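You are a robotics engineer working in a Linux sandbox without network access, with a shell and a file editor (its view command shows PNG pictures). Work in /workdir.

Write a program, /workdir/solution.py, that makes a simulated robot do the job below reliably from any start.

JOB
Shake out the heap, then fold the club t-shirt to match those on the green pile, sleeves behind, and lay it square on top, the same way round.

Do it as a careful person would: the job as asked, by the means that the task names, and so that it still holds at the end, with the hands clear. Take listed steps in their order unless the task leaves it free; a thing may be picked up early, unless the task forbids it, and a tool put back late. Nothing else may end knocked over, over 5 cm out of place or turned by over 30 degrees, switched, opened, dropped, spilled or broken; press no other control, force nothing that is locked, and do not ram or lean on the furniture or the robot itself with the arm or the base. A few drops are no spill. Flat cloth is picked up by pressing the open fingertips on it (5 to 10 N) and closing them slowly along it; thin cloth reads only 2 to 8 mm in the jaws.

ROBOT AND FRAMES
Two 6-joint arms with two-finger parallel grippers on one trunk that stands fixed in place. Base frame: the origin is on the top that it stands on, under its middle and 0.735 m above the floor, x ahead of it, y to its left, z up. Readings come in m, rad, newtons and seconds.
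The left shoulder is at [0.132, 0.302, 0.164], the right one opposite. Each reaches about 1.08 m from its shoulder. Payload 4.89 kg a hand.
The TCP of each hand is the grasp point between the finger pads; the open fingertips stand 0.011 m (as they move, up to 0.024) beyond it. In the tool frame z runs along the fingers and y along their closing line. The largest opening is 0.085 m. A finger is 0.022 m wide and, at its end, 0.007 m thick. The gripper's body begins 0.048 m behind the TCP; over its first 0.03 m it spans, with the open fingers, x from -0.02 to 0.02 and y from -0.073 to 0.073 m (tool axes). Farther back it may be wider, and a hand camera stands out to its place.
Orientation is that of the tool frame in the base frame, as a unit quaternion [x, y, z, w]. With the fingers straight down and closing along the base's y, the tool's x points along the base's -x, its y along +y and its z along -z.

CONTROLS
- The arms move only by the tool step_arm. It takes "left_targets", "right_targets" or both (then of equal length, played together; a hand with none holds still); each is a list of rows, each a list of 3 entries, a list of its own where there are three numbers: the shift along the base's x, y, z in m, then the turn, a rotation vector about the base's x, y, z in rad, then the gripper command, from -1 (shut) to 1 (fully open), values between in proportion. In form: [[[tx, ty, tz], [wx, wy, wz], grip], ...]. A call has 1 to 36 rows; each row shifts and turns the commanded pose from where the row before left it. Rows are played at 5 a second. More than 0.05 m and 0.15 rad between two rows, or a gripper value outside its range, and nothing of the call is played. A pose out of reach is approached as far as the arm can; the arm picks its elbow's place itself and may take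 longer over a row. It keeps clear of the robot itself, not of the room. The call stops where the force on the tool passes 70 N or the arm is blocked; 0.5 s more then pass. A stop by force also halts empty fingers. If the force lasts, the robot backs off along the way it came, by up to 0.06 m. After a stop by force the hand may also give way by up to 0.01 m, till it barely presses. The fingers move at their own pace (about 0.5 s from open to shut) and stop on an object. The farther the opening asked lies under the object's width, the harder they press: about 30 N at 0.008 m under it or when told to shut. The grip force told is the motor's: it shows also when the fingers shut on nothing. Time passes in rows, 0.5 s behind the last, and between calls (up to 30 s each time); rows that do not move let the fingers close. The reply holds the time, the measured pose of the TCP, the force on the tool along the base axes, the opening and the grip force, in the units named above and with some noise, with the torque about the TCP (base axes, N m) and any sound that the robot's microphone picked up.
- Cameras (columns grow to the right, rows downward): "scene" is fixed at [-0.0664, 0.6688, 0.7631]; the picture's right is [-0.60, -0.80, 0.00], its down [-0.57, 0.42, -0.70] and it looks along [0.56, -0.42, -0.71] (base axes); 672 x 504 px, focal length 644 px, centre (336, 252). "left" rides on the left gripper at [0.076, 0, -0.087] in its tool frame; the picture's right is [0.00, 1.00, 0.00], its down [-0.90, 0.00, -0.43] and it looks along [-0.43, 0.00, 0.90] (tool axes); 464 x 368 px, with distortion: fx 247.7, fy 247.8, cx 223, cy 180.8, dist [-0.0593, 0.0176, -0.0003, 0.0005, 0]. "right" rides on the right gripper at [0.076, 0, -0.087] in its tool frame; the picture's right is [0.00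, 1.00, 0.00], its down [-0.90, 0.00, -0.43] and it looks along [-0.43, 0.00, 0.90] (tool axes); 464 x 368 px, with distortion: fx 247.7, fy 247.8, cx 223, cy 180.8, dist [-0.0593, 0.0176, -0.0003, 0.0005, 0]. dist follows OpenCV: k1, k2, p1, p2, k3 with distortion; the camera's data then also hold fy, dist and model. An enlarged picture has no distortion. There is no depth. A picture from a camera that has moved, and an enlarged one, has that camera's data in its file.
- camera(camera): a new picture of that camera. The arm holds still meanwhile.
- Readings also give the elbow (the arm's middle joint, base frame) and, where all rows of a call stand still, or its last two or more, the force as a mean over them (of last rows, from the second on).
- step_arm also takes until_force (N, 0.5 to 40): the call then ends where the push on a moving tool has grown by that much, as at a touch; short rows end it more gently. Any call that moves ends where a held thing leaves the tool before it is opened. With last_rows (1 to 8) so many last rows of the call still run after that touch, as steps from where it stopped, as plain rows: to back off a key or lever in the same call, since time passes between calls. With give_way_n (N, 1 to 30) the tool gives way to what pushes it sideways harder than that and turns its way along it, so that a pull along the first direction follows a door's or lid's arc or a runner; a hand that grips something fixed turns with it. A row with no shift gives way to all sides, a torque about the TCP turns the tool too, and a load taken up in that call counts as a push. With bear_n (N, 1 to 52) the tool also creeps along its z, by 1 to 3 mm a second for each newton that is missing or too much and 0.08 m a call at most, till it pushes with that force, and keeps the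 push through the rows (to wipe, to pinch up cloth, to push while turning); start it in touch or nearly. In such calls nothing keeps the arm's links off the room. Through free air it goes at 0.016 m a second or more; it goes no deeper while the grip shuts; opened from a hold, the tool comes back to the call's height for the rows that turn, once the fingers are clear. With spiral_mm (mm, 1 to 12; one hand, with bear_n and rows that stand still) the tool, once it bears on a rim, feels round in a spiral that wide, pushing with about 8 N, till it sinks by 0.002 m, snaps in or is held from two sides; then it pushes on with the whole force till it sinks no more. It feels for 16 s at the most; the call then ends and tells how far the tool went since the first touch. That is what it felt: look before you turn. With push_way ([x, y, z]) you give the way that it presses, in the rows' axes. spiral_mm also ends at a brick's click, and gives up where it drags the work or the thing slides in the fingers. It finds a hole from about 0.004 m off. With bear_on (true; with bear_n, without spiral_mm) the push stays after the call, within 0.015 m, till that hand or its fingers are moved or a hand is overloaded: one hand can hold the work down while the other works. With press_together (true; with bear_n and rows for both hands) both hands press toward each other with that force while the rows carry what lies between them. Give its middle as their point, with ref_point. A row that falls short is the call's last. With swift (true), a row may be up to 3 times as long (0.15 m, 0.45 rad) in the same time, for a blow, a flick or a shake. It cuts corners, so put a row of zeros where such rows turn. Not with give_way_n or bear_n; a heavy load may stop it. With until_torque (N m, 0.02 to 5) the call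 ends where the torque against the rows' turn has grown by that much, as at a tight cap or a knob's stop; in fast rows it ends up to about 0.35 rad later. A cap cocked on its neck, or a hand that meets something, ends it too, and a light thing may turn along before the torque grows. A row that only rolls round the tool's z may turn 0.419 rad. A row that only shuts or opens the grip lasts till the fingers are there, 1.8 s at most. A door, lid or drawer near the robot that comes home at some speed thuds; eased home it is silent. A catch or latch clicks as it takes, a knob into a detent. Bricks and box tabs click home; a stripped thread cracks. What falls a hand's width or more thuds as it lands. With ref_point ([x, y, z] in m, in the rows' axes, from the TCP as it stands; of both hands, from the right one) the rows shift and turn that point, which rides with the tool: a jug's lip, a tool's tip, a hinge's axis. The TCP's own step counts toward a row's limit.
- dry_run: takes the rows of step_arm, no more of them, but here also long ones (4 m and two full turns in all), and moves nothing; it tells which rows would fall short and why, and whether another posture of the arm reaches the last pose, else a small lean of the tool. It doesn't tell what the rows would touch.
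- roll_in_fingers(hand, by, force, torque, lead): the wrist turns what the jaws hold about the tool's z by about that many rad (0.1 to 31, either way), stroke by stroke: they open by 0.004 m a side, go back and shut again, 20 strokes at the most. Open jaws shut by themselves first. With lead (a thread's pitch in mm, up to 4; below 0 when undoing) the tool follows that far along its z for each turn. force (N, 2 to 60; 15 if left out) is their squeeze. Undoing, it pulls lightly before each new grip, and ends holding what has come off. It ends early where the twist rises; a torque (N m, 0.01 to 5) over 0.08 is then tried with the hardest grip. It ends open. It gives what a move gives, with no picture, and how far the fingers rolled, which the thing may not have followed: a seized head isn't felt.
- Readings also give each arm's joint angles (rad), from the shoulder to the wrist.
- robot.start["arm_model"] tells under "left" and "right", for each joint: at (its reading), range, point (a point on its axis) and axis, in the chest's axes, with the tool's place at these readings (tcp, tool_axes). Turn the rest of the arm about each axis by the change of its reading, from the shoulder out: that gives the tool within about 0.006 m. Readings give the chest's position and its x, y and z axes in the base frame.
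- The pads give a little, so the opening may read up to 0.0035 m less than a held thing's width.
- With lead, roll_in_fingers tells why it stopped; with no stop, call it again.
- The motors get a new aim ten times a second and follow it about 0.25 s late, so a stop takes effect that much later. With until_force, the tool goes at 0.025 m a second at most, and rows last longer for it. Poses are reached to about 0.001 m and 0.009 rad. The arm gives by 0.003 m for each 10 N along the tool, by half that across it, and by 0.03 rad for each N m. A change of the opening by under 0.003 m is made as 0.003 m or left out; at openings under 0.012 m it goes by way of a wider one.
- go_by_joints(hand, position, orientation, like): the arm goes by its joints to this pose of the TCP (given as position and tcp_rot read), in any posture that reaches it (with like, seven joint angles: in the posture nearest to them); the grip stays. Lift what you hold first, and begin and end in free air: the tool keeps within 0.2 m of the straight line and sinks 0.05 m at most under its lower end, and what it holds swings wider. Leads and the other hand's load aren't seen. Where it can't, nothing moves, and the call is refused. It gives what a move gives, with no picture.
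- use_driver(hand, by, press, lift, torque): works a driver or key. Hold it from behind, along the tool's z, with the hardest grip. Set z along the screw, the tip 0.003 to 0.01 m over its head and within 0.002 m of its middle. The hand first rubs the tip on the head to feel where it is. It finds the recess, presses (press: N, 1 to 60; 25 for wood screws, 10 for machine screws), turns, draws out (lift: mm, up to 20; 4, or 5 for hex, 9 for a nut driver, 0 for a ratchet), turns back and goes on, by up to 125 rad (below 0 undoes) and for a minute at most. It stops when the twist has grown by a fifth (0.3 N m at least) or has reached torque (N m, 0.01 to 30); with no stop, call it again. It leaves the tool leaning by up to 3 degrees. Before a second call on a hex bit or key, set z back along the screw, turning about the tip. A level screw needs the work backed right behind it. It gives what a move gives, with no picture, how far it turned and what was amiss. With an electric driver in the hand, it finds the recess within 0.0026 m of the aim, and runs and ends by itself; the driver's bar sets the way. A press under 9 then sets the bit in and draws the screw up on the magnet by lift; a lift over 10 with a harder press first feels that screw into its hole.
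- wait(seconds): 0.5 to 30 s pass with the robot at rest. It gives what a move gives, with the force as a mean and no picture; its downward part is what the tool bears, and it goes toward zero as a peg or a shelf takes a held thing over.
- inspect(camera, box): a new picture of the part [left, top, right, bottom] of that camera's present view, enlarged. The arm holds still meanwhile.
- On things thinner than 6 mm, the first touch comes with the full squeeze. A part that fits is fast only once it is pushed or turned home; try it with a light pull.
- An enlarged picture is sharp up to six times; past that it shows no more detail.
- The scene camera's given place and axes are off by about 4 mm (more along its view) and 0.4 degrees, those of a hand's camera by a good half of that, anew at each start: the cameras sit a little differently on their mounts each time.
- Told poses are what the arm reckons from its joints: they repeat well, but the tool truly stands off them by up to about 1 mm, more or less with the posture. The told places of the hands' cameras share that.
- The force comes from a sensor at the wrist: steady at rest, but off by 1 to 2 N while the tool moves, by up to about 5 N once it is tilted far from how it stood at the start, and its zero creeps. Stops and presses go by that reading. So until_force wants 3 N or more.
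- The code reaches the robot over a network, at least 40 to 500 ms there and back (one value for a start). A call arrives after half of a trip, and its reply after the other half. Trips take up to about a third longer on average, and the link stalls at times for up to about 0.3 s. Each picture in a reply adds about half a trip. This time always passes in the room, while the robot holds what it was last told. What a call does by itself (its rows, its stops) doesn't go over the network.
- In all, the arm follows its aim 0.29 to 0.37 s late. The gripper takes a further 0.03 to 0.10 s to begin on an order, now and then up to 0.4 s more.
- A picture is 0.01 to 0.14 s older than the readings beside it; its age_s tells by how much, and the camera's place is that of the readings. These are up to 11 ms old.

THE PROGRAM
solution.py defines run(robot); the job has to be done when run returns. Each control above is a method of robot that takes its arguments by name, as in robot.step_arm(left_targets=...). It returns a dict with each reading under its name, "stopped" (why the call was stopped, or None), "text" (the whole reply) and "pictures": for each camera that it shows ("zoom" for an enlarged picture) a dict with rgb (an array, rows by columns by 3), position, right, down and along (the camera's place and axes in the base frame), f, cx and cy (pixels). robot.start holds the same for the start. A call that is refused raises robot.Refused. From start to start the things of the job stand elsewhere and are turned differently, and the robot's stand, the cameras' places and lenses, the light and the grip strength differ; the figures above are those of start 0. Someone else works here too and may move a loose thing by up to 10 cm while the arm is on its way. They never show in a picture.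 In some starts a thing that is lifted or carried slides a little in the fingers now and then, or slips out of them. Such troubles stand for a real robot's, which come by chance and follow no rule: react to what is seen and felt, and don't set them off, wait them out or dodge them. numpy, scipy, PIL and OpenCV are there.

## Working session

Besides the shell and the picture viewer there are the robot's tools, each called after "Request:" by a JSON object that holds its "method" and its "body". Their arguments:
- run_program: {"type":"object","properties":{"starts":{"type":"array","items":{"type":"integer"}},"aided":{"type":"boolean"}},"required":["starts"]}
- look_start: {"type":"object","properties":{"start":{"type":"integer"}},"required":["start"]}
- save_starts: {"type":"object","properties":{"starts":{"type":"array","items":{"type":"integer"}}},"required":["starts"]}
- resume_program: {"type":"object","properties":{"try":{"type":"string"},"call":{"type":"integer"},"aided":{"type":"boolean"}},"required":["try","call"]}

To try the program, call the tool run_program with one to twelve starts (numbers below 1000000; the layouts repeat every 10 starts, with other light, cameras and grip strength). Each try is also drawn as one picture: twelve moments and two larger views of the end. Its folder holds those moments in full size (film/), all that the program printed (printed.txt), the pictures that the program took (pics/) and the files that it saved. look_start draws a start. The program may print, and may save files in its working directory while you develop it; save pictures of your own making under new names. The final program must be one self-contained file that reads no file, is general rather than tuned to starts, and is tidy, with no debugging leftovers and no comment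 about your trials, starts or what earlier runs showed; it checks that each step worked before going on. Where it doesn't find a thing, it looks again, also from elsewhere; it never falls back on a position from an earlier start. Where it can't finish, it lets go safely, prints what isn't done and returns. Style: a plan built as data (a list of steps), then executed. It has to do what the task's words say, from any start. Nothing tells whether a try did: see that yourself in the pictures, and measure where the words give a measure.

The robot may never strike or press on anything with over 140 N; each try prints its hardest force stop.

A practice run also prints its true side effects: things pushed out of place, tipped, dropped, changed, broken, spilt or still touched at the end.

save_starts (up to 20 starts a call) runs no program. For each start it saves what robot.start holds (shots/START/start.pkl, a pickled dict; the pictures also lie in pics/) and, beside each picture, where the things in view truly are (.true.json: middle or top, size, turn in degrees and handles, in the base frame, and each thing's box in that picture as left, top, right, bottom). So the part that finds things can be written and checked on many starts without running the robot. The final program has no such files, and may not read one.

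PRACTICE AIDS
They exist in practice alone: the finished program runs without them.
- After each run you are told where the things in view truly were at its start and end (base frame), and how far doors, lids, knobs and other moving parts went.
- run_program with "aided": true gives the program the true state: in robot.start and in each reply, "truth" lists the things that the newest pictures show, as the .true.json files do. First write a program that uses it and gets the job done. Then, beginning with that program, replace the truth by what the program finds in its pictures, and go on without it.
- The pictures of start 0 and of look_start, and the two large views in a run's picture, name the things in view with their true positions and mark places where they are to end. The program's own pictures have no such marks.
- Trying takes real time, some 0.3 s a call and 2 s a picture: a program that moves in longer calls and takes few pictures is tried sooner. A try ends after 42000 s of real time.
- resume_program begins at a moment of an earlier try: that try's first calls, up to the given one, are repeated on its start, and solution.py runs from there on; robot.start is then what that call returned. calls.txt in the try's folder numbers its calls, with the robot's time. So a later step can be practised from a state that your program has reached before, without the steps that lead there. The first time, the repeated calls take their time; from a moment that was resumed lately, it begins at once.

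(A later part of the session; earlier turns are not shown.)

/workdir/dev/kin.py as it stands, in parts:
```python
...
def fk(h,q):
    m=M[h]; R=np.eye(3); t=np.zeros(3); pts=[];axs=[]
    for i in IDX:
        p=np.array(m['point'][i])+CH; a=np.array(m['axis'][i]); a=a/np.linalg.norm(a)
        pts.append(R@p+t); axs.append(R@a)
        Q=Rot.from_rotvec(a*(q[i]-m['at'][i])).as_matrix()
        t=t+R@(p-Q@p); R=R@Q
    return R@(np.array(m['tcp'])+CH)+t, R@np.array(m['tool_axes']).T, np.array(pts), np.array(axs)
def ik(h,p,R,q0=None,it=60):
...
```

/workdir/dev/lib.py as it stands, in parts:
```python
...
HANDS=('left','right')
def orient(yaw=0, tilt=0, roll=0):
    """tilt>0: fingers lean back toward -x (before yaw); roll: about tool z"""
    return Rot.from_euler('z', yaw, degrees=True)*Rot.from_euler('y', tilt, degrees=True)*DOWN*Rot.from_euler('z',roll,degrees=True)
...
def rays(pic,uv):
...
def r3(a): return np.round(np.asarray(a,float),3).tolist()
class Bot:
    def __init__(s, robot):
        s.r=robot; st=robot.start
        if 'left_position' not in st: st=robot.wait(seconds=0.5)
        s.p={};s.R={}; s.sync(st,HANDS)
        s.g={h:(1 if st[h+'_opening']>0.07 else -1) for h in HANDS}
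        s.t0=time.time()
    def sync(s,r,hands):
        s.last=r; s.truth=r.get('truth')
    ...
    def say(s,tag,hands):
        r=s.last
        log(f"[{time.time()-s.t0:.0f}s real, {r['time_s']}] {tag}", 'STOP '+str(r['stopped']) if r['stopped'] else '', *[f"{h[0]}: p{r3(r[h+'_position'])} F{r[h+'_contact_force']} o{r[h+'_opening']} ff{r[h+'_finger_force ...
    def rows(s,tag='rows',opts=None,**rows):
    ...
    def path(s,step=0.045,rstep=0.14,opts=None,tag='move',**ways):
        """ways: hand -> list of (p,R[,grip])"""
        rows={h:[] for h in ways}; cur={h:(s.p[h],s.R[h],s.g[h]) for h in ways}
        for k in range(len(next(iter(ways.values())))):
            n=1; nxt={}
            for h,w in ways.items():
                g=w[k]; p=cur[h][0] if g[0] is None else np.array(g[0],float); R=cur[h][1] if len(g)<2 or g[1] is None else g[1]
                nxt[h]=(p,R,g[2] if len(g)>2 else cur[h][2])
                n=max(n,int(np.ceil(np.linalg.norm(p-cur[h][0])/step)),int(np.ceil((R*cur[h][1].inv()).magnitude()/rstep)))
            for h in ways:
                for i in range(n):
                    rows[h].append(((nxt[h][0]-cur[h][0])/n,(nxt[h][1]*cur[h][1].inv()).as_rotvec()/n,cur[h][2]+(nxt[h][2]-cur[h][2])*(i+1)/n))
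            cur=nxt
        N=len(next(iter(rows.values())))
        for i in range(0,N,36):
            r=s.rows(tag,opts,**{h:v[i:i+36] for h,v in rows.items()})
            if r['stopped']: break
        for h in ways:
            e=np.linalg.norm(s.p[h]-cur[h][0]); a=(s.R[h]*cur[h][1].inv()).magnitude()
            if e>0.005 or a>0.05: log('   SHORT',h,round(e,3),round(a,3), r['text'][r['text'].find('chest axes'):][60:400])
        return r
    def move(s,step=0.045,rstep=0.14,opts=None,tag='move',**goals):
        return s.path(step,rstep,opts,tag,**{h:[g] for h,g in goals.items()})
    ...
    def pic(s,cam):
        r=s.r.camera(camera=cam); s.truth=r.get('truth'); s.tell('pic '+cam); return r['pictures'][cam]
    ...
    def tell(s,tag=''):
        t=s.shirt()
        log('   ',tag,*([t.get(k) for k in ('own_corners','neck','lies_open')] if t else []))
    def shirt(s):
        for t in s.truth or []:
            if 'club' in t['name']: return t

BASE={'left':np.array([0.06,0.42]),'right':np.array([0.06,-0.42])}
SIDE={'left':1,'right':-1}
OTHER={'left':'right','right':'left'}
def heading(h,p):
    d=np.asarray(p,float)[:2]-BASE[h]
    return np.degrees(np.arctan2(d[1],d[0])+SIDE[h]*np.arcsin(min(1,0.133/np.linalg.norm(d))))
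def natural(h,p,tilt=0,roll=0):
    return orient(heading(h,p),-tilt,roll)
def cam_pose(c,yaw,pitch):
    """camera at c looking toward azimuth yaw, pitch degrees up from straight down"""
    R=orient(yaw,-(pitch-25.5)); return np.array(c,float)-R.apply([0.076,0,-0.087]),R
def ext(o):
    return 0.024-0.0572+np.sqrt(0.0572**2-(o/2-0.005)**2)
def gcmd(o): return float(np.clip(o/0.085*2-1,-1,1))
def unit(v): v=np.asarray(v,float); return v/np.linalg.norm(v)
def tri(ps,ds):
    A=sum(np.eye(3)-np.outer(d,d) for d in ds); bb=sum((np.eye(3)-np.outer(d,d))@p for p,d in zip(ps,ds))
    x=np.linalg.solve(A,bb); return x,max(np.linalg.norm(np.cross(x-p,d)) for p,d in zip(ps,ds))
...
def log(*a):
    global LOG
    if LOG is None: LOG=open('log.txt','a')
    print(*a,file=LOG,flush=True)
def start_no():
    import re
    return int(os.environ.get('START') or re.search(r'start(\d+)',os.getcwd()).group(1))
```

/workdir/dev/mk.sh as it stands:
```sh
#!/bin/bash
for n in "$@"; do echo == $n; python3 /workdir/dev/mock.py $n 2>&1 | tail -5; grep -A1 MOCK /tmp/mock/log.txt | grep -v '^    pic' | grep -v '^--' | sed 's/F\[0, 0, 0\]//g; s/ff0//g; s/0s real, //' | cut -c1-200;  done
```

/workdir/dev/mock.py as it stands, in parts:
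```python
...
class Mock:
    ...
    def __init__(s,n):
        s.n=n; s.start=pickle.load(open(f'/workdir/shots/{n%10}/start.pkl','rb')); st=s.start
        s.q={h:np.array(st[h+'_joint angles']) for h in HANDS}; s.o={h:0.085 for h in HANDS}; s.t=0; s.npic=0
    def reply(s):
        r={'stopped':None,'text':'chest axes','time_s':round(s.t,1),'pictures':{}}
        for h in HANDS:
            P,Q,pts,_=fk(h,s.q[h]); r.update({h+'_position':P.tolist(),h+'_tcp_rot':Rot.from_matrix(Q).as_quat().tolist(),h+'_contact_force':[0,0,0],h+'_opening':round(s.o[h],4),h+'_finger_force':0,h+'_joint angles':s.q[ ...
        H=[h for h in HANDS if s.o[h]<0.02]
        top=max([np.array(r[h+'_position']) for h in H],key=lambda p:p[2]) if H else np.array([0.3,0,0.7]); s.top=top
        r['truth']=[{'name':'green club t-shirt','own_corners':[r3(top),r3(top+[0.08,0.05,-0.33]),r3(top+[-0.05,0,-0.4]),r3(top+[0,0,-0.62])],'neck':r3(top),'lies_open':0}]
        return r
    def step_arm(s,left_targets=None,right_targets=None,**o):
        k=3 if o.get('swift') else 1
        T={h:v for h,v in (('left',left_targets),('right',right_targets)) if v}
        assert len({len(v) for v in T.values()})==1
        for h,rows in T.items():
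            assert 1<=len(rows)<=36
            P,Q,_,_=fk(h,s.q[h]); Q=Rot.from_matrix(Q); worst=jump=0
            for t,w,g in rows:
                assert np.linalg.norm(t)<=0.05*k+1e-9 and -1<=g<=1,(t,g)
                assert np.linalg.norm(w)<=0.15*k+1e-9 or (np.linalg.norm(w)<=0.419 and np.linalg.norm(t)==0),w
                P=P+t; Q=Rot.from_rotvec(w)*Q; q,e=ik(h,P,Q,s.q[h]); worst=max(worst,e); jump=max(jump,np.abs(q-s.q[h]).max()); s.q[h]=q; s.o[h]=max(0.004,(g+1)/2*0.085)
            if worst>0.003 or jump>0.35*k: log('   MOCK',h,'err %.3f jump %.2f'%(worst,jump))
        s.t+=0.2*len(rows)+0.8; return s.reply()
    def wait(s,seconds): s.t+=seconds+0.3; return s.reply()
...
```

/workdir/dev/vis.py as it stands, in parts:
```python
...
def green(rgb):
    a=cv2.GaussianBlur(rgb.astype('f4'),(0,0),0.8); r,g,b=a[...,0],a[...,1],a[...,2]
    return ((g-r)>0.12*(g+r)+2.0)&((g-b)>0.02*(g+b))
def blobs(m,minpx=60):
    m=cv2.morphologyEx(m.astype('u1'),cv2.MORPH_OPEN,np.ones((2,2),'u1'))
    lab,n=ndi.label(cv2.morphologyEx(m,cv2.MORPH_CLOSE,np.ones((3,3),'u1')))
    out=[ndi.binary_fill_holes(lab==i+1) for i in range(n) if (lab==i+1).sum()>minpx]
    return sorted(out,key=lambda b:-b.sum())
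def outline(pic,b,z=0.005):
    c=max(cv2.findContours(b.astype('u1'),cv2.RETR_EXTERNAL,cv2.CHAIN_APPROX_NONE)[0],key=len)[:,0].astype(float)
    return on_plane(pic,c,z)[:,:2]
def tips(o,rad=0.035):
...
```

View /workdir/m.png

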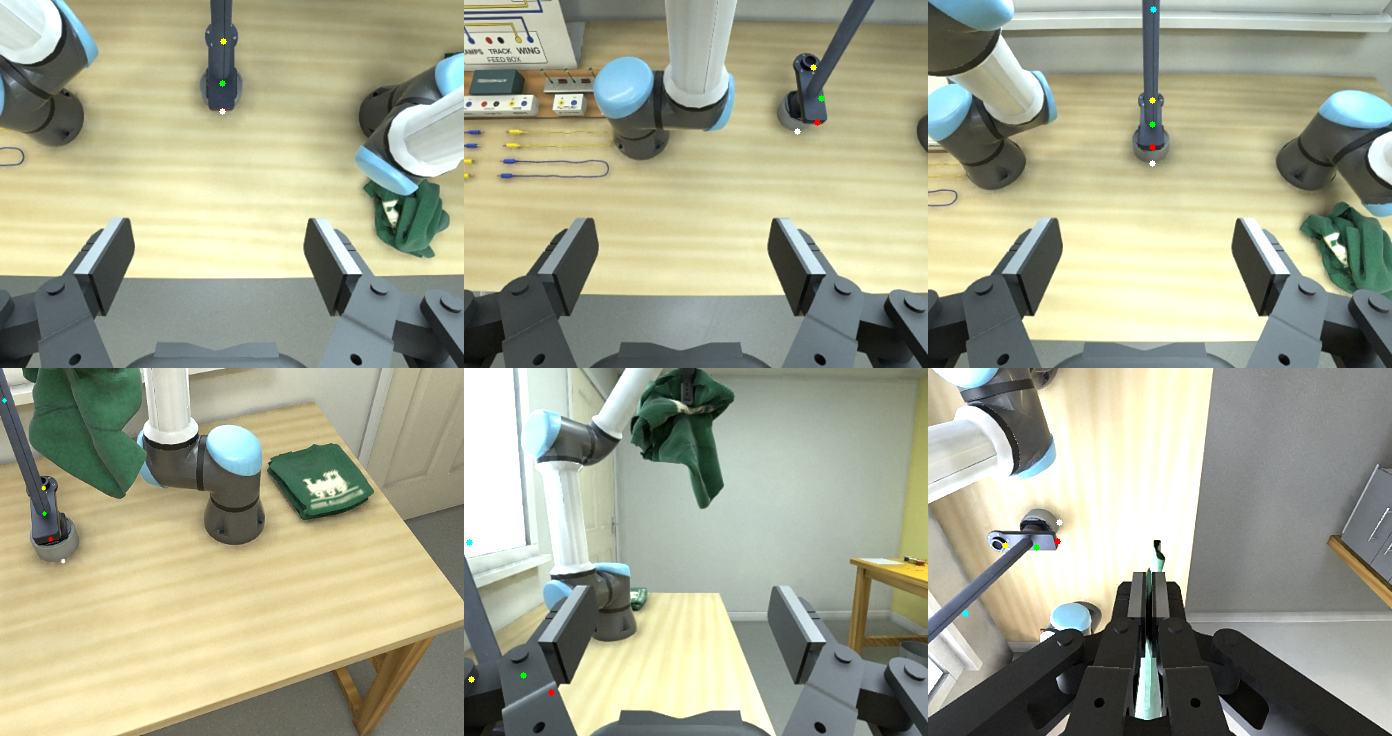

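```bash
cd /workdir/dev && cat >> kin.py <<'EOF'
def capsules(h,q,o=0.085):
    P,Q,pts,axs=fk(h,q); off=(pts[1]-pts[0])/np.linalg.norm(pts[1]-pts[0]); x,y,z=Q.T; C=P-0.242*z
    return {'base':(pts[0]*[1,1,0],pts[0]+[0,0,0.02],0.068),'shoulder':(pts[0],pts[0]+0.15*off,0.065),'upper':(pts[1],pts[2]+0.131*off,0.055),'elbow':(pts[2],pts[2]+0.14*off,0.062),
      'fore':(pts[2],pts[3],0.045),'w1':(pts[3]-0.015*off,pts[4],0.045),'w2':(pts[4]+0.2*(pts[4]-C),C,0.045),'hand':(C-0.02*z,P-0.10*z,0.044),
      'knuckle':(P-0.055*z-(0.03+o*0.3)*y,P-0.055*z+(0.03+o*0.3)*y,0.02),'cam':(P+0.08*x-0.10*z,P+0.05*x-0.12*z,0.027),'box':(P-0.04*x-0.115*z,P-0.03*x-0.115*z,0.027)}
FIX={'mastfoot':(np.array([0,0,0.]),np.array([0,0,0.03]),0.05),'bracket':(np.array([-0.07,0,0.105]),np.array([0.055,0,0.105]),0.026),'mast':(np.array([0,0,0.12]),np.array([-0.14,0,0.8]),0.018)}
def cdist(a,b):
    t=np.linspace(0,1,16)[:,None]; A=a[0]+(a[1]-a[0])*t; d=b[1]-b[0]
    s=np.clip((A-b[0])@d/(d@d),0,1)[:,None]; return np.linalg.norm(A-b[0]-s*d,axis=1).min()-a[2]-b[2]
def clearances(q,o):
    C={h:capsules(h,q[h],o[h]) for h in q}; out={}
    for h in C:
        for n,c in C[h].items():
            if n in('base','shoulder'): continue
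            out[f'{h}.{n}-window']=min(c[0][0],c[1][0])-c[2]+0.25
            out[f'{h}.{n}-table']=min(c[0][2],c[1][2])-c[2]+(0.012 if n=='knuckle' else 0) if min(c[0][0],c[1][0])-c[2]<0.467 else 1
            for m,f in FIX.items(): out[f'{h}.{n}-{m}']=cdist(c,f)
            if n in('hand','knuckle','cam','box','w2'):
                for m in('base','shoulder','upper')+(('fore',) if n!='w2' else ()): out[f'{h}.{n}-{m}']=cdist(c,C[h][m])
    for n,c in C['left'].items():
        for m,d in C['right'].items(): out[f'L.{n}-R.{m}']=cdist(c,d)
    return out
EOF
python3 - <<'EOF'
s=open('mock.py').read()
a=s.index("        for h,rows in T.items():"); b=s.index("        s.t+=0.2*len(rows)+0.8")
s=s[:a]+"""        cur={h:(lambda r:[r[0],Rot.from_matrix(r[1])])(fk(h,s.q[h])) for h in T}; worst={h:[0,0] for h in T}; near={}
        rows=next(iter(T.values())); assert 1<=len(rows)<=36
        for i in range(len(rows)):
            for h in T:
                t,w,g=T[h][i]
                assert np.linalg.norm(t)<=0.05*k+1e-9 and -1<=g<=1,(t,g)
                assert np.linalg.norm(w)<=0.15*k+1e-9 or (np.linalg.norm(w)<=0.419 and np.linalg.norm(t)==0),w
                cur[h]=[cur[h][0]+t,Rot.from_rotvec(w)*cur[h][1]]; q,e=ik(h,*cur[h],s.q[h]); worst[h]=[max(worst[h][0],e),max(worst[h][1],np.abs(q-s.q[h]).max())]; s.q[h]=q; s.o[h]=max(0.004,(g+1)/2*0.085)
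            for n,v in clearances(s.q,s.o).items():
                if v<0.015: near[n]=min(near.get(n,1),round(float(v),3))
        for h in T:
            if worst[h][0]>0.003 or worst[h][1]>0.4*k: log('   MOCK',h,'err %.3f jump %.2f'%tuple(worst[h]))
        if near: log('   MOCK near',near)
"""+s[b:]
s=s.replace("""        r['truth']=[{'name'""","""        if getattr(s,'fake',None) is not None: r['truth']=[{'name':'green club t-shirt','own_corners':s.fake,'neck':s.fake[0],'lies_open':0}]
        else: r['truth']=[{'name'""").replace("0.62","s.hang").replace("s.t=0; s.npic=0","s.t=0; s.npic=0; s.hang=0.47")
open('mock.py','w').write(s)
s=open('lib.py').read()
s=s.replace(", r['text'][r['text'].find('chest axes'):][60:400])",")")
s=s.replace("""f"{h[0]}: p{r3(r[h+'_position'])} F{r[h+'_contact_force']} o{r[h+'_opening']} ff{r[h+'_finger_force']} j{np.round(r[h+'_joint angles'],2).tolist()}\"""","""f"{h[0]}:{r3(r[h+'_position'])} F{r[h+'_contact_force']} o{r[h+'_opening']}\".replace(', ',',').replace('0.','.')""")
s=s.replace("""f"[{time.time()-s.t0:.0f}s real, {r['time_s']}] {tag}", 'STOP '+str(r['stopped']) if""","""f"[c{s.r.n} {time.time()-s.t0:.0f}s {r['time_s']}] {tag}", 'STOP '+str(r['stopped'])[:90] if""")
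s=s.replace("        s.r=robot; st=robot.start\n","        s.r=robot=Count(robot); st=robot.start\n")
s=s.replace("class Bot:","""class Count:
    def __init__(s,r): s.raw=r; s.n=0; s.start=r.start
    def __getattr__(s,k):
        f=getattr(s.raw,k)
        def g(**kw):
            s.n+=1; return f(**kw)
        return g
class Bot:""")
s=s.replace("log('   ',tag,*([t.get(k) for k in ('own_corners','neck','lies_open')] if t else []))","log('   ',tag,*([str(t.get(k)).replace(', ',',').replace('0.','.') for k in ('own_corners','neck','lies_open')] if t else []))")
open('lib.py','w').write(s)
EOF
cat > prim.py <<'EOF'
from vis import *
Z3=np.zeros(3); UP=np.array([0,0,1.])
W,L,SPAN,VS=0.355,0.48,0.52,0.40
def wrap(a,period=360): return (a+period/2)%period-period/2
def ang(v): return np.degrees(np.arctan2(v[1],v[0]))
def dirv(a): return np.array([np.cos(np.radians(a)),np.sin(np.radians(a))])
def leaning(h,p,yaw,lean=(0,0)):
    """yawed vertical tool whose wrist leans by the vector lean (degrees); leans off its own base when near"""
    d=np.asarray(p,float)[:2]-BASE[h]; r=np.linalg.norm(d); lean=np.array(lean,float); d=d/r
    need=(0.25-r)*260-lean@d
    if need>0: lean=lean+need*d
    return Rot.from_rotvec(np.radians([-lean[1],lean[0],0]))*orient(yaw)
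def jaw_yaw(h,p,close_deg,prefer=None):
    n=heading(h,p) if prefer is None else prefer
    return n+wrap(close_deg-90-n,180)
def pinch(b,force=7,n=5,shift=None,z=0.003,**op):
    b.move(step=0.04,tag='down',**{h:([*b.p[h][:2],ext(o)+z+0.003],) for h,o in op.items()})
    sh=shift or {}
    b.rows('press',dict(bear_n=force),**{h:[(Z3,Z3,gcmd(o))]*3+[(np.r_[sh.get(h,(0,0)),0]/n,Z3,gcmd(o*(1-(i+1)/n))) for i in range(n)] for h,o in op.items()})
HOLD=np.array([0.35,0.24,0.80])
def hang_pose(h):
    p=HOLD*[1,SIDE[h],1]; return p,natural(h,p,38)
def view_pose(h,z=0.36):
    q=HOLD*[1,-SIDE[h],0]+[0,0,z]; R=orient(heading(h,q)-18*SIDE[h],-70)
    return q-0.2*R.apply(UP),R
def shake(b,hands,amp=(0,0,-0.12),n=2,k=1,rest=1):
    a=np.array(amp,float)
    b.rows('shake',dict(swift=True),**{h:([(a,Z3,-1)]*k+[(Z3,Z3,-1)]*rest+[(-a,Z3,-1)]*k+[(Z3,Z3,-1)]*rest)*n for h in hands})
def lowest(pic,top):
    m=green(pic['rgb']); v,u=np.mgrid[:m.shape[0],:m.shape[1]]
    d=rays(pic,np.stack([u,v],-1)); c=pic['position']; n=unit(np.r_[(top-c)[:2],0])
    P=c+d*(((top-c)@n)/np.maximum(d@n,1e-3))[...,None]
    off=np.linalg.norm((P-top)[...,:2],axis=-1)
    bs=blobs(m&(off<0.15)&(P[...,2]>0.0))
    if not bs: return None
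    bl=max(bs,key=lambda k:(k&(off<0.08)).sum())
    z=np.where(bl,P[...,2],9); sel=z<z.min()+0.008
    q=P[sel].mean(0); q[2]=z.min(); return q,c,unit(q-c)
def take_lowest(b,h,tilt=70,up=0.016):
    top=b.p[OTHER[h]]
    a=lowest(b.pic(h),top); q=a[0]
    R=natural(h,q,tilt); zt=R.apply(UP); b.move(**{h:(q-0.12*zt-[0,0,0.02],R,1)})
    c=lowest(b.pic(h),top); x,e=tri([a[1],c[1]],[a[2],c[2]]); log('    tip',r3(a[0]),r3(c[0]),r3(x),round(e,4))
    x=c[1]+c[2]*((x-c[1])@c[2])
    if e>0.004 or np.linalg.norm((x-top)[:2])>0.1: log('    doubtful tip')
    g=x+[0,0,up]
    b.path(step=0.035,tag='take',**{h:[(g-0.06*zt,R),(g+0.002*zt,R),(None,None,-1),(None,None,-1),(None,None,-1)]})
    b.tell('taken'); return np.linalg.norm(g-top)
def top_pose(h):
    return cam_pose([0.40,0.17*SIDE[h],0.5],0,-9)
def top_pics(b,tag,zoom=False):
    b.move(tag='top',**{h:(*top_pose(h),1) for h in HANDS})
    P=[b.pic(h) for h in HANDS]
    pickle.dump((P,b.shirt()),open(f'top_{b.r.n:03d}_{tag}.pkl','wb'))
    return P
def two(w,x=0.33,z=0.58,tilt=10,y=0):
    return {h:(np.array([x,y+SIDE[h]*w/2,z]),orient(-90*SIDE[h],-tilt)) for h in HANDS}
def ways(*poses): return {h:[s[h] for s in poses] for h in poses[0]}
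def let_go(b,away,o=0.03):
    b.path(tag='letgo',**{h:[(None,None,gcmd(o)),(None,None),(b.p[h]+np.r_[0.012*a,0.015],),(b.p[h]+np.r_[0.025*a,0.05],),(b.p[h]+np.r_[0.025*a,0.14],)] for h,a in away.items()})
EOF
cat > ../solution.py <<'EOF'
import sys; sys.path.insert(0,'/workdir/dev')
from prim import *
V={1:dict(shake='x',o=0.03),3:dict(shake='z',o=0.04),0:dict(shake='no',o=0.03),8:dict(shake='y',o=0.04),5:dict(shake='no',o=0.025),4:dict(shake='z',o=0.03)}
def fake(b,c):
    if hasattr(b.r.raw,'hang'): b.r.raw.fake=[r3([*p,0]) for p in c]
def corners(b): return np.array(b.shirt()['own_corners'])[:,:2]
def heap(b,v):
    b.move(left=([0.33,0.50,0.35],orient(0,25)),right=view_pose('right'))
    p=b.pic('left'); bl=min(blobs(green(p['rgb'])),key=lambda k:np.linalg.norm(outline(p,k).mean(0)-[0.3,0.45]))
    T,c=tips(outline(p,bl,0.01))
    _,_,t,d=[t for t in T if np.linalg.norm(t[2]-BASE['left'])>0.24][0]; d=unit(d+unit(t-c)); g=t-0.018*d
    b.move(left=([*g,0.09],leaning('left',g,jaw_yaw('left',g,ang(d)+90)),gcmd(0.06)))
    pinch(b,z=0.006,left=0.06)
    b.path(left=[(b.p['left']+[0,0,0.15],),([0.35,0.3,0.5],natural('left',[0.35,0.3],0)),hang_pose('left')])
    b.tell('hung')
    if v['shake']=='z': shake(b,['left'],(0,0,-0.14),3,2,0)
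    if v['shake']=='x': shake(b,['left'],(0.07,0,-0.02),3,2,0); b.r.wait(seconds=1.5)
    if v['shake']=='y': shake(b,['left'],(0.03,-0.1,-0.06),3,1,0); b.r.wait(seconds=1)
def diagonal(b):
    h='right'
    for k in range(5):
        D=take_lowest(b,h); o=OTHER[h]; log('D',round(D,3))
        if hasattr(b.r.raw,'hang'): b.r.raw.hang+=0.045
        if D>0.515: break
        pn=np.array([0.33,0.06*SIDE[h],0.58]); po=np.array([0.33,0.2*SIDE[o],0.42])
        b.path(tag='swap',**{o:[(po,natural(o,po,15),-1),(None,None,1),(None,None,1),(po+[0,0.03*SIDE[o],-0.03],),view_pose(o)],
               h:[(pn,natural(h,pn,15)),(None,),(None,),(pn+[0,0.1*SIDE[h],0.1],),hang_pose(h)]})
        h=o
    S=two(D-0.02); mid={h:(S[h][0]+b.p[h])/2+[0,SIDE[h]*0.03,0] for h in HANDS}
    b.path(**ways({h:(mid[h],natural(h,mid[h],25)) for h in HANDS},S))
    b.rows('stretch',dict(until_force=3),**{h:[((0,SIDE[h]*0.005,0),Z3,-1)]*6 for h in HANDS})
    w=b.p['left'][1]-b.p['right'][1]-0.008; log('w',round(w,3))
    b.move(**two(w)); shake(b,HANDS,(0.08,0,-0.05),2,1,1); b.tell('shaken')
    pr=np.array([-0.05,-0.18]); u=dirv(48); pl=pr+w*u; way=[two(w,0.54,0.45,0),two(w,0.54,0.10,0),two(w,0.45,0.06,0)]
    for f,a,c in ((0.33,80,(0.33,0.02)),(0.66,62,(0.22,0.05)),(1,48,(pr+pl)/2)):
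        way.append({h:(lambda p:([*p,0.04],leaning(h,p,a-90-90*SIDE[h])))(np.array(c)+SIDE[h]*w/2*dirv(a)) for h in HANDS})
    b.path(tag='lay',**ways(*way)); b.tell('laid')
    let_go(b,{h:SIDE[h]*u for h in HANDS})
    n=dirv(48-90); fake(b,[pl,pl-0.263*u+0.24*n,pr,pl-0.209*u+0.351*n] if start_no()%2 else [pr,pr+0.263*u+0.24*n,pl,pr+0.209*u+0.351*n])
def side_lay(b,hem,sleeve,dh,ds,out):
    """hem, sleeve: corner places; dh, ds their outward bisectors"""
    G={'hem':hem-0.02*dh,'sleeve':sleeve-0.02*ds}; line=hem-sleeve
    hh='left' if line@dirv(55)>0 else 'right'; P={hh:G['hem'],OTHER[hh]:G['sleeve']}; Dn={hh:dh,OTHER[hh]:ds}
    a=ang(P['left']-P['right']); log('side',hh,'has hem',round(a))
    Y={h:jaw_yaw(h,P[h],ang(Dn[h])+90,a-90-90*SIDE[h]) for h in HANDS}
    b.path(**ways({h:([*P[h],0.2],leaning(h,P[h],Y[h]),gcmd(0.045)) for h in HANDS},{h:([*P[h],0.07],) for h in HANDS}))
    pinch(b,left=0.045,right=0.045); b.tell('pinched')
    w=0.385; S=two(w)
    b.path(**ways({h:(b.p[h]+[0,0,0.12],) for h in HANDS},{h:((b.p[h]+S[h][0])/2+[0.03,0,0.05],orient((Y[h]-90*SIDE[h])/2)) for h in HANDS},S)); b.tell('up')
    shake(b,HANDS,(0.08,0,-0.05),2,1,1); b.pic('scene')
    s=-SIDE[hh]; ev=dirv(s*99); eu=dirv(s*9); c=np.array([0.104,-0.17*s])
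    E={hh:c+0.014*eu+0.014*ev,OTHER[hh]:c-0.064*eu+0.393*ev}; a=ang(E['left']-E['right'])
    end={h:([*E[h],0.035],leaning(h,E[h],a-90-90*SIDE[h])) for h in HANDS}
    b.path(tag='lay',**ways(two(w,0.54,0.5,0),two(w,0.54,0.10,0),two(w,0.45,0.06,0),end)); b.tell('laid')
    let_go(b,{h:unit(-eu+0.5*SIDE[h]*s*ev) for h in HANDS})
    C=[c,c+W*eu,c+(W+0.082)*eu+VS*ev,c-0.082*eu+VS*ev]
    fake(b,C if s>0 else [C[1],C[0],C[3],C[2]])
def frame_of(C):
    o=(C[0]+C[1])/2; ev=unit((C[2]+C[3])/2-o); eu=np.array([ev[1],-ev[0]])
    return o,eu,ev,(C[1]-C[0])@eu>0
def fold(b,G,out,d,o,lean=30,lift=0.8,zend=0.012):
    """G: inner finger places, out: outward direction, d: their distances from the fold line"""
    Y={h:jaw_yaw(h,G[h],ang(out),v) for h,v in (('left',-50),('right',50))}; C={h:G[h]+out*o/2 for h in HANDS}
    b.path(**ways({h:([*C[h],0.2],leaning(h,C[h],Y[h]),gcmd(o)) for h in HANDS},{h:([*C[h],0.06],) for h in HANDS}))
    pinch(b,shift={h:-out*o/2 for h in HANDS},left=o,right=o); b.tell('pinched')
    way=[]
    for t in np.linspace(0,1,13)[1:]:
        th=np.pi*t; s={}
        for h in HANDS:
            tip=np.r_[G[h]-out*d[h]*(1-np.cos(th)),0.003+lift*d[h]*np.sin(th)+zend*t]; R=leaning(h,tip,Y[h],-out*lean*t)
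            s[h]=(tip-0.024*R.apply(UP),R)
        way.append(s)
    b.path(tag='fold',step=0.03,**ways(*way)); b.pic('scene')
    let_go(b,{h:-out for h in HANDS},0.025)
def run(robot):
    v=V[start_no()]; b=Bot(robot); heap(b,v); diagonal(b); top_pics(b,'diag')
    C=corners(b); k=0 if np.linalg.norm(C[0]-C[2])>np.linalg.norm(C[1]-C[3]) else 1
    hem,far,sl=C[k],C[k+2],C[3-k]; u=unit(far-hem); n=unit(sl-hem-u*((sl-hem)@u))
    side_lay(b,hem,sl,-unit(u*np.cos(0.42)+n*np.sin(0.42)),unit(-0.49*u+0.87*n),n)
    for again in range(2):
        top_pics(b,'flat'); C=corners(b); o,eu,ev,down=frame_of(C); log('face down',down)
        if down or again: break
        k=int(C[1][0]>C[0][0]); out=eu*np.sign(eu[0])
        side_lay(b,C[k],np.r_[min(C[3-k][0],0.465),C[3-k][1]],unit(out-ev),unit(out+0.3*ev),out)
    if np.linalg.norm(C[0]-C[1])<0.32: print('not flat'); return
    hh='left' if ev[1]<0 else 'right'; hs=OTHER[hh]; op=v['o']; F=0.105
    for sx in (-1,1):
        out=eu*np.sign(eu[0])*sx; k=int((C[1]-C[0])@out>0); sl=C[3-k]
        G={hh:C[k]-out*(0.008+op)+0.016*ev,hs:sl-out*(0.016+op+max(0,sl[0]-0.47))-0.008*ev}
        fold(b,G,out,{h:(G[h]-o)@out-F for h in HANDS},op); top_pics(b,'side')
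    op=0.04; vf=L-0.244-0.006; ex=eu*np.sign(eu[0])
    G={hs:o+0.085*ex+(0.008+op)*ev,hh:o-0.085*ex+(0.008+op)*ev}
    print('real',round(time.time()-b.t0),'calls',b.r.n)
EOF
./mk.sh 1 0 4 2>&1 | cut -c1-220
```

```text
== 1
real 3 calls 60
   MOCK near {'left.elbow-window': -0.044, 'left.upper-window': -0.035, 'left.fore-window': 0.014}
[c13 1s 29.4] swap  l:[.297,-.06,.428] F[0,0,0] o.085 r:[.35,-.24,.8] F[0,0,0] o.004
   MOCK near {'right.elbow-window': -0.044, 'right.upper-window': -0.035, 'right.fore-window': 0.014}
[c18 1s 40.0] swap  r:[.297,.06,.428] F[0,0,0] o.085 l:[.35,.24,.8] F[0,0,0] o.004
   MOCK near {'right.upper-window': 0.01, 'right.elbow-window': -0.002}
[c27 1s 61.8] lay  l:[.333,.245,.04] F[0,0,0] o.004 r:[-.05,-.18,.04] F[0,0,0] o.004
   MOCK near {'right.elbow-window': -0.055, 'right.upper-window': -0.042}
[c29 2s 68.2] top  l:[.413,.17,.385] F[0,0,0] o.085 r:[.413,-.17,.385] F[0,0,0] o.085
   MOCK near {'right.elbow-window': -0.002, 'right.upper-window': 0.011}
[c38 2s 91.0] lay  l:[.116,.154,.035] F[0,0,0] o.004 r:[-.021,-.208,.035] F[0,0,0] o.004
   MOCK near {'left.upper-window': -0.023, 'left.elbow-window': -0.037}
[c39 2s 93.2] letgo  l:[.095,.169,.175] F[0,0,0] o.03 r:[-.045,-.216,.175] F[0,0,0] o.03
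   MOCK near {'left.upper-window': -0.02, 'left.elbow-window': -0.034, 'right.upper-window': -0.029, 'right.elbow-window': -0.042}
[c40 2s 97.0] top  l:[.413,.17,.385] F[0,0,0] o.085 r:[.413,-.17,.385] F[0,0,0] o.085
   MOCK near {'right.upper-window': -0.019, 'right.elbow-window': -0.033, 'left.elbow-window': -0.025, 'left.upper-window': -0.011}
[c43 2s 102.0] move  l:[.124,.151,.06] F[0,0,0] o.03 r:[-.008,-.209,.06] F[0,0,0] o.03
   MOCK near {'right.elbow-window': -0.024, 'right.upper-window': -0.012}
[c46 2s 108.8] fold  l:[.219,.135,.036] F[0,0,0] o.004 r:[.233,-.248,.036] F[0,0,0] o.004
   MOCK near {'right.upper-window': 0.002, 'right.elbow-window': -0.008}
[c55 3s 126.4] fold  l:[.335,.117,.036] F[0,0,0] o.004 r:[.211,-.236,.037] F[0,0,0] o.004
   MOCK near {'right.elbow-window': -0.018, 'right.upper-window': -0.004}
[c57 3s 129.0] letgo  l:[.31,.121,.176] F[0,0,0] o.025 r:[.186,-.232,.177] F[0,0,0] o.025
   MOCK near {'right.upper-window': 0.003, 'right.elbow-window': -0.011}
[c58 3s 132.8] top  l:[.413,.17,.385] F[0,0,0] o.085 r:[.413,-.17,.385] F[0,0,0] o.085
== 0
real 4 calls 59
   MOCK near {'left.elbow-window': -0.044, 'left.upper-window': -0.035, 'left.fore-window': 0.014}
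[c11 1s 27.0] swap  l:[.297,-.06,.428] F[0,0,0] o.085 r:[.35,-.24,.8] F[0,0,0] o.004
   MOCK near {'right.elbow-window': -0.044, 'right.upper-window': -0.035, 'right.fore-window': 0.014}
[c16 1s 37.6] swap  r:[.297,.06,.428] F[0,0,0] o.085 l:[.35,.24,.8] F[0,0,0] o.004
   MOCK near {'right.upper-window': 0.01, 'right.elbow-window': -0.002}
[c25 1s 59.4] lay  l:[.333,.245,.04] F[0,0,0] o.004 r:[-.05,-.18,.04] F[0,0,0] o.004
   MOCK near {'right.elbow-window': -0.055, 'right.upper-window': -0.042}
[c27 2s 65.8] top  l:[.413,.17,.385] F[0,0,0] o.085 r:[.413,-.17,.385] F[0,0,0] o.085
   MOCK near {'right.elbow-window': -0.043, 'right.upper-window': -0.03}
[c30 2s 70.8] move  l:[.345,-.241,.07] F[0,0,0] o.045 r:[-.032,-.172,.07] F[0,0,0] o.045
   MOCK left err 0.551 jump 0.11
   MOCK near {'right.upper-window': -0.043, 'right.elbow-window': -0.056}
[c33 2s 80.2] move  l:[.33,.193,.58] F[0,0,0] o.004 r:[.33,-.193,.58] F[0,0,0] o.004
   MOCK left err 0.878 jump 3.12
   MOCK near {'left.elbow-window': -0.004, 'left.upper-window': 0.009}
[c36 3s 91.0] lay  l:[.022,.207,.037] F[0,0,0] o.004 r:[.146,-.157,.037] F[0,0,0] o.004
   MOCK near {'right.upper-window': -0.023, 'right.elbow-window': -0.037}
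[c38 3s 94.2] letgo  l:[-.045,.216,.175] F[0,0,0] o.03 r:[.095,-.169,.175] F[0,0,0] o.03
   MOCK near {'right.upper-window': -0.02, 'right.elbow-window': -0.034, 'left.upper-window': -0.029, 'left.elbow-window': -0.042}
[c39 3s 98.0] top  l:[.413,.17,.385] F[0,0,0] o.085 r:[.413,-.17,.385] F[0,0,0] o.085
   MOCK near {'left.upper-window': -0.019, 'left.elbow-window': -0.033, 'right.elbow-window': -0.024, 'right.upper-window': -0.011}
[c42 3s 103.0] move  l:[-.008,.209,.06] F[0,0,0] o.03 r:[.124,-.151,.06] F[0,0,0] o.03
   MOCK near {'left.elbow-window': -0.025, 'left.upper-window': -0.012}
[c45 3s 109.8] fold  l:[.233,.248,.036] F[0,0,0] o.004 r:[.219,-.135,.036] F[0,0,0] o.004
   MOCK near {'left.upper-window': 0.001, 'left.elbow-window': -0.008}
[c54 3s 127.4] fold  l:[.211,.236,.037] F[0,0,0] o.004 r:[.335,-.117,.036] F[0,0,0] o.004
   MOCK near {'left.elbow-window': -0.018, 'left.upper-window': -0.004}
[c56 3s 130.0] letgo  l:[.186,.232,.177] F[0,0,0] o.025 r:[.31,-.121,.176] F[0,0,0] o.025
   MOCK near {'left.upper-window': 0.003, 'left.elbow-window': -0.011}
[c57 4s 133.8] top  l:[.413,.17,.385] F[0,0,0] o.085 r:[.413,-.17,.385] F[0,0,0] o.085
== 4
real 4 calls 60
   MOCK near {'left.upper-window': -0.035, 'left.elbow-window': -0.044, 'left.fore-window': -0.006}
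[c7 0s 19.4] shake  l:[.35,.24,.8] F[0,0,0] o.004
   MOCK near {'left.elbow-window': -0.044, 'left.upper-window': -0.035, 'left.fore-window': 0.014}
[c12 1s 29.6] swap  l:[.297,-.06,.428] F[0,0,0] o.085 r:[.35,-.24,.8] F[0,0,0] o.004
   MOCK near {'right.elbow-window': -0.044, 'right.upper-window': -0.035, 'right.fore-window': 0.014}
[c17 1s 40.2] swap  r:[.297,.06,.428] F[0,0,0] o.085 l:[.35,.24,.8] F[0,0,0] o.004
   MOCK near {'right.upper-window': 0.01, 'right.elbow-window': -0.002}
[c26 1s 62.0] lay  l:[.333,.245,.04] F[0,0,0] o.004 r:[-.05,-.18,.04] F[0,0,0] o.004
   MOCK near {'right.elbow-window': -0.055, 'right.upper-window': -0.042}
[c28 2s 68.4] top  l:[.413,.17,.385] F[0,0,0] o.085 r:[.413,-.17,.385] F[0,0,0] o.085
   MOCK near {'right.elbow-window': -0.043, 'right.upper-window': -0.03}
[c31 2s 73.4] move  l:[.345,-.241,.07] F[0,0,0] o.045 r:[-.032,-.172,.07] F[0,0,0] o.045
   MOCK left err 0.551 jump 0.11
   MOCK near {'right.upper-window': -0.043, 'right.elbow-window': -0.056}
[c34 2s 82.8] move  l:[.33,.193,.58] F[0,0,0] o.004 r:[.33,-.193,.58] F[0,0,0] o.004
   MOCK left err 0.878 jump 3.12
   MOCK near {'left.elbow-window': -0.004, 'left.upper-window': 0.009}
[c37 3s 93.6] lay  l:[.022,.207,.037] F[0,0,0] o.004 r:[.146,-.157,.037] F[0,0,0] o.004
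   MOCK near {'right.upper-window': -0.023, 'right.elbow-window': -0.037}
[c39 3s 96.8] letgo  l:[-.045,.216,.175] F[0,0,0] o.03 r:[.095,-.169,.175] F[0,0,0] o.03
   MOCK near {'right.upper-window': -0.02, 'right.elbow-window': -0.034, 'left.upper-window': -0.029, 'left.elbow-window': -0.042}
[c40 3s 100.6] top  l:[.413,.17,.385] F[0,0,0] o.085 r:[.413,-.17,.385] F[0,0,0] o.085
   MOCK near {'left.upper-window': -0.019, 'left.elbow-window': -0.033, 'right.elbow-window': -0.024, 'right.upper-window': -0.011}
[c43 3s 105.6] move  l:[-.008,.209,.06] F[0,0,0] o.03 r:[.124,-.151,.06] F[0,0,0] o.03
   MOCK near {'left.elbow-window': -0.025, 'left.upper-window': -0.012}
[c46 3s 112.4] fold  l:[.233,.248,.036] F[0,0,0] o.004 r:[.219,-.135,.036] F[0,0,0] o.004
   MOCK near {'left.upper-window': 0.001, 'left.elbow-window': -0.008}
[c55 3s 130.0] fold  l:[.211,.236,.037] F[0,0,0] o.004 r:[.335,-.117,.036] F[0,0,0] o.004
   MOCK near {'left.elbow-window': -0.018, 'left.upper-window': -0.004}
[c57 3s 132.6] letgo  l:[.186,.232,.177] F[0,0,0] o.025 r:[.31,-.121,.176] F[0,0,0] o.025
   MOCK near {'left.upper-window': 0.003, 'left.elbow-window': -0.011}
[c58 4s 136.4] top  l:[.413,.17,.385] F[0,0,0] o.085 r:[.413,-.17,.385] F[0,0,0] o.085
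```

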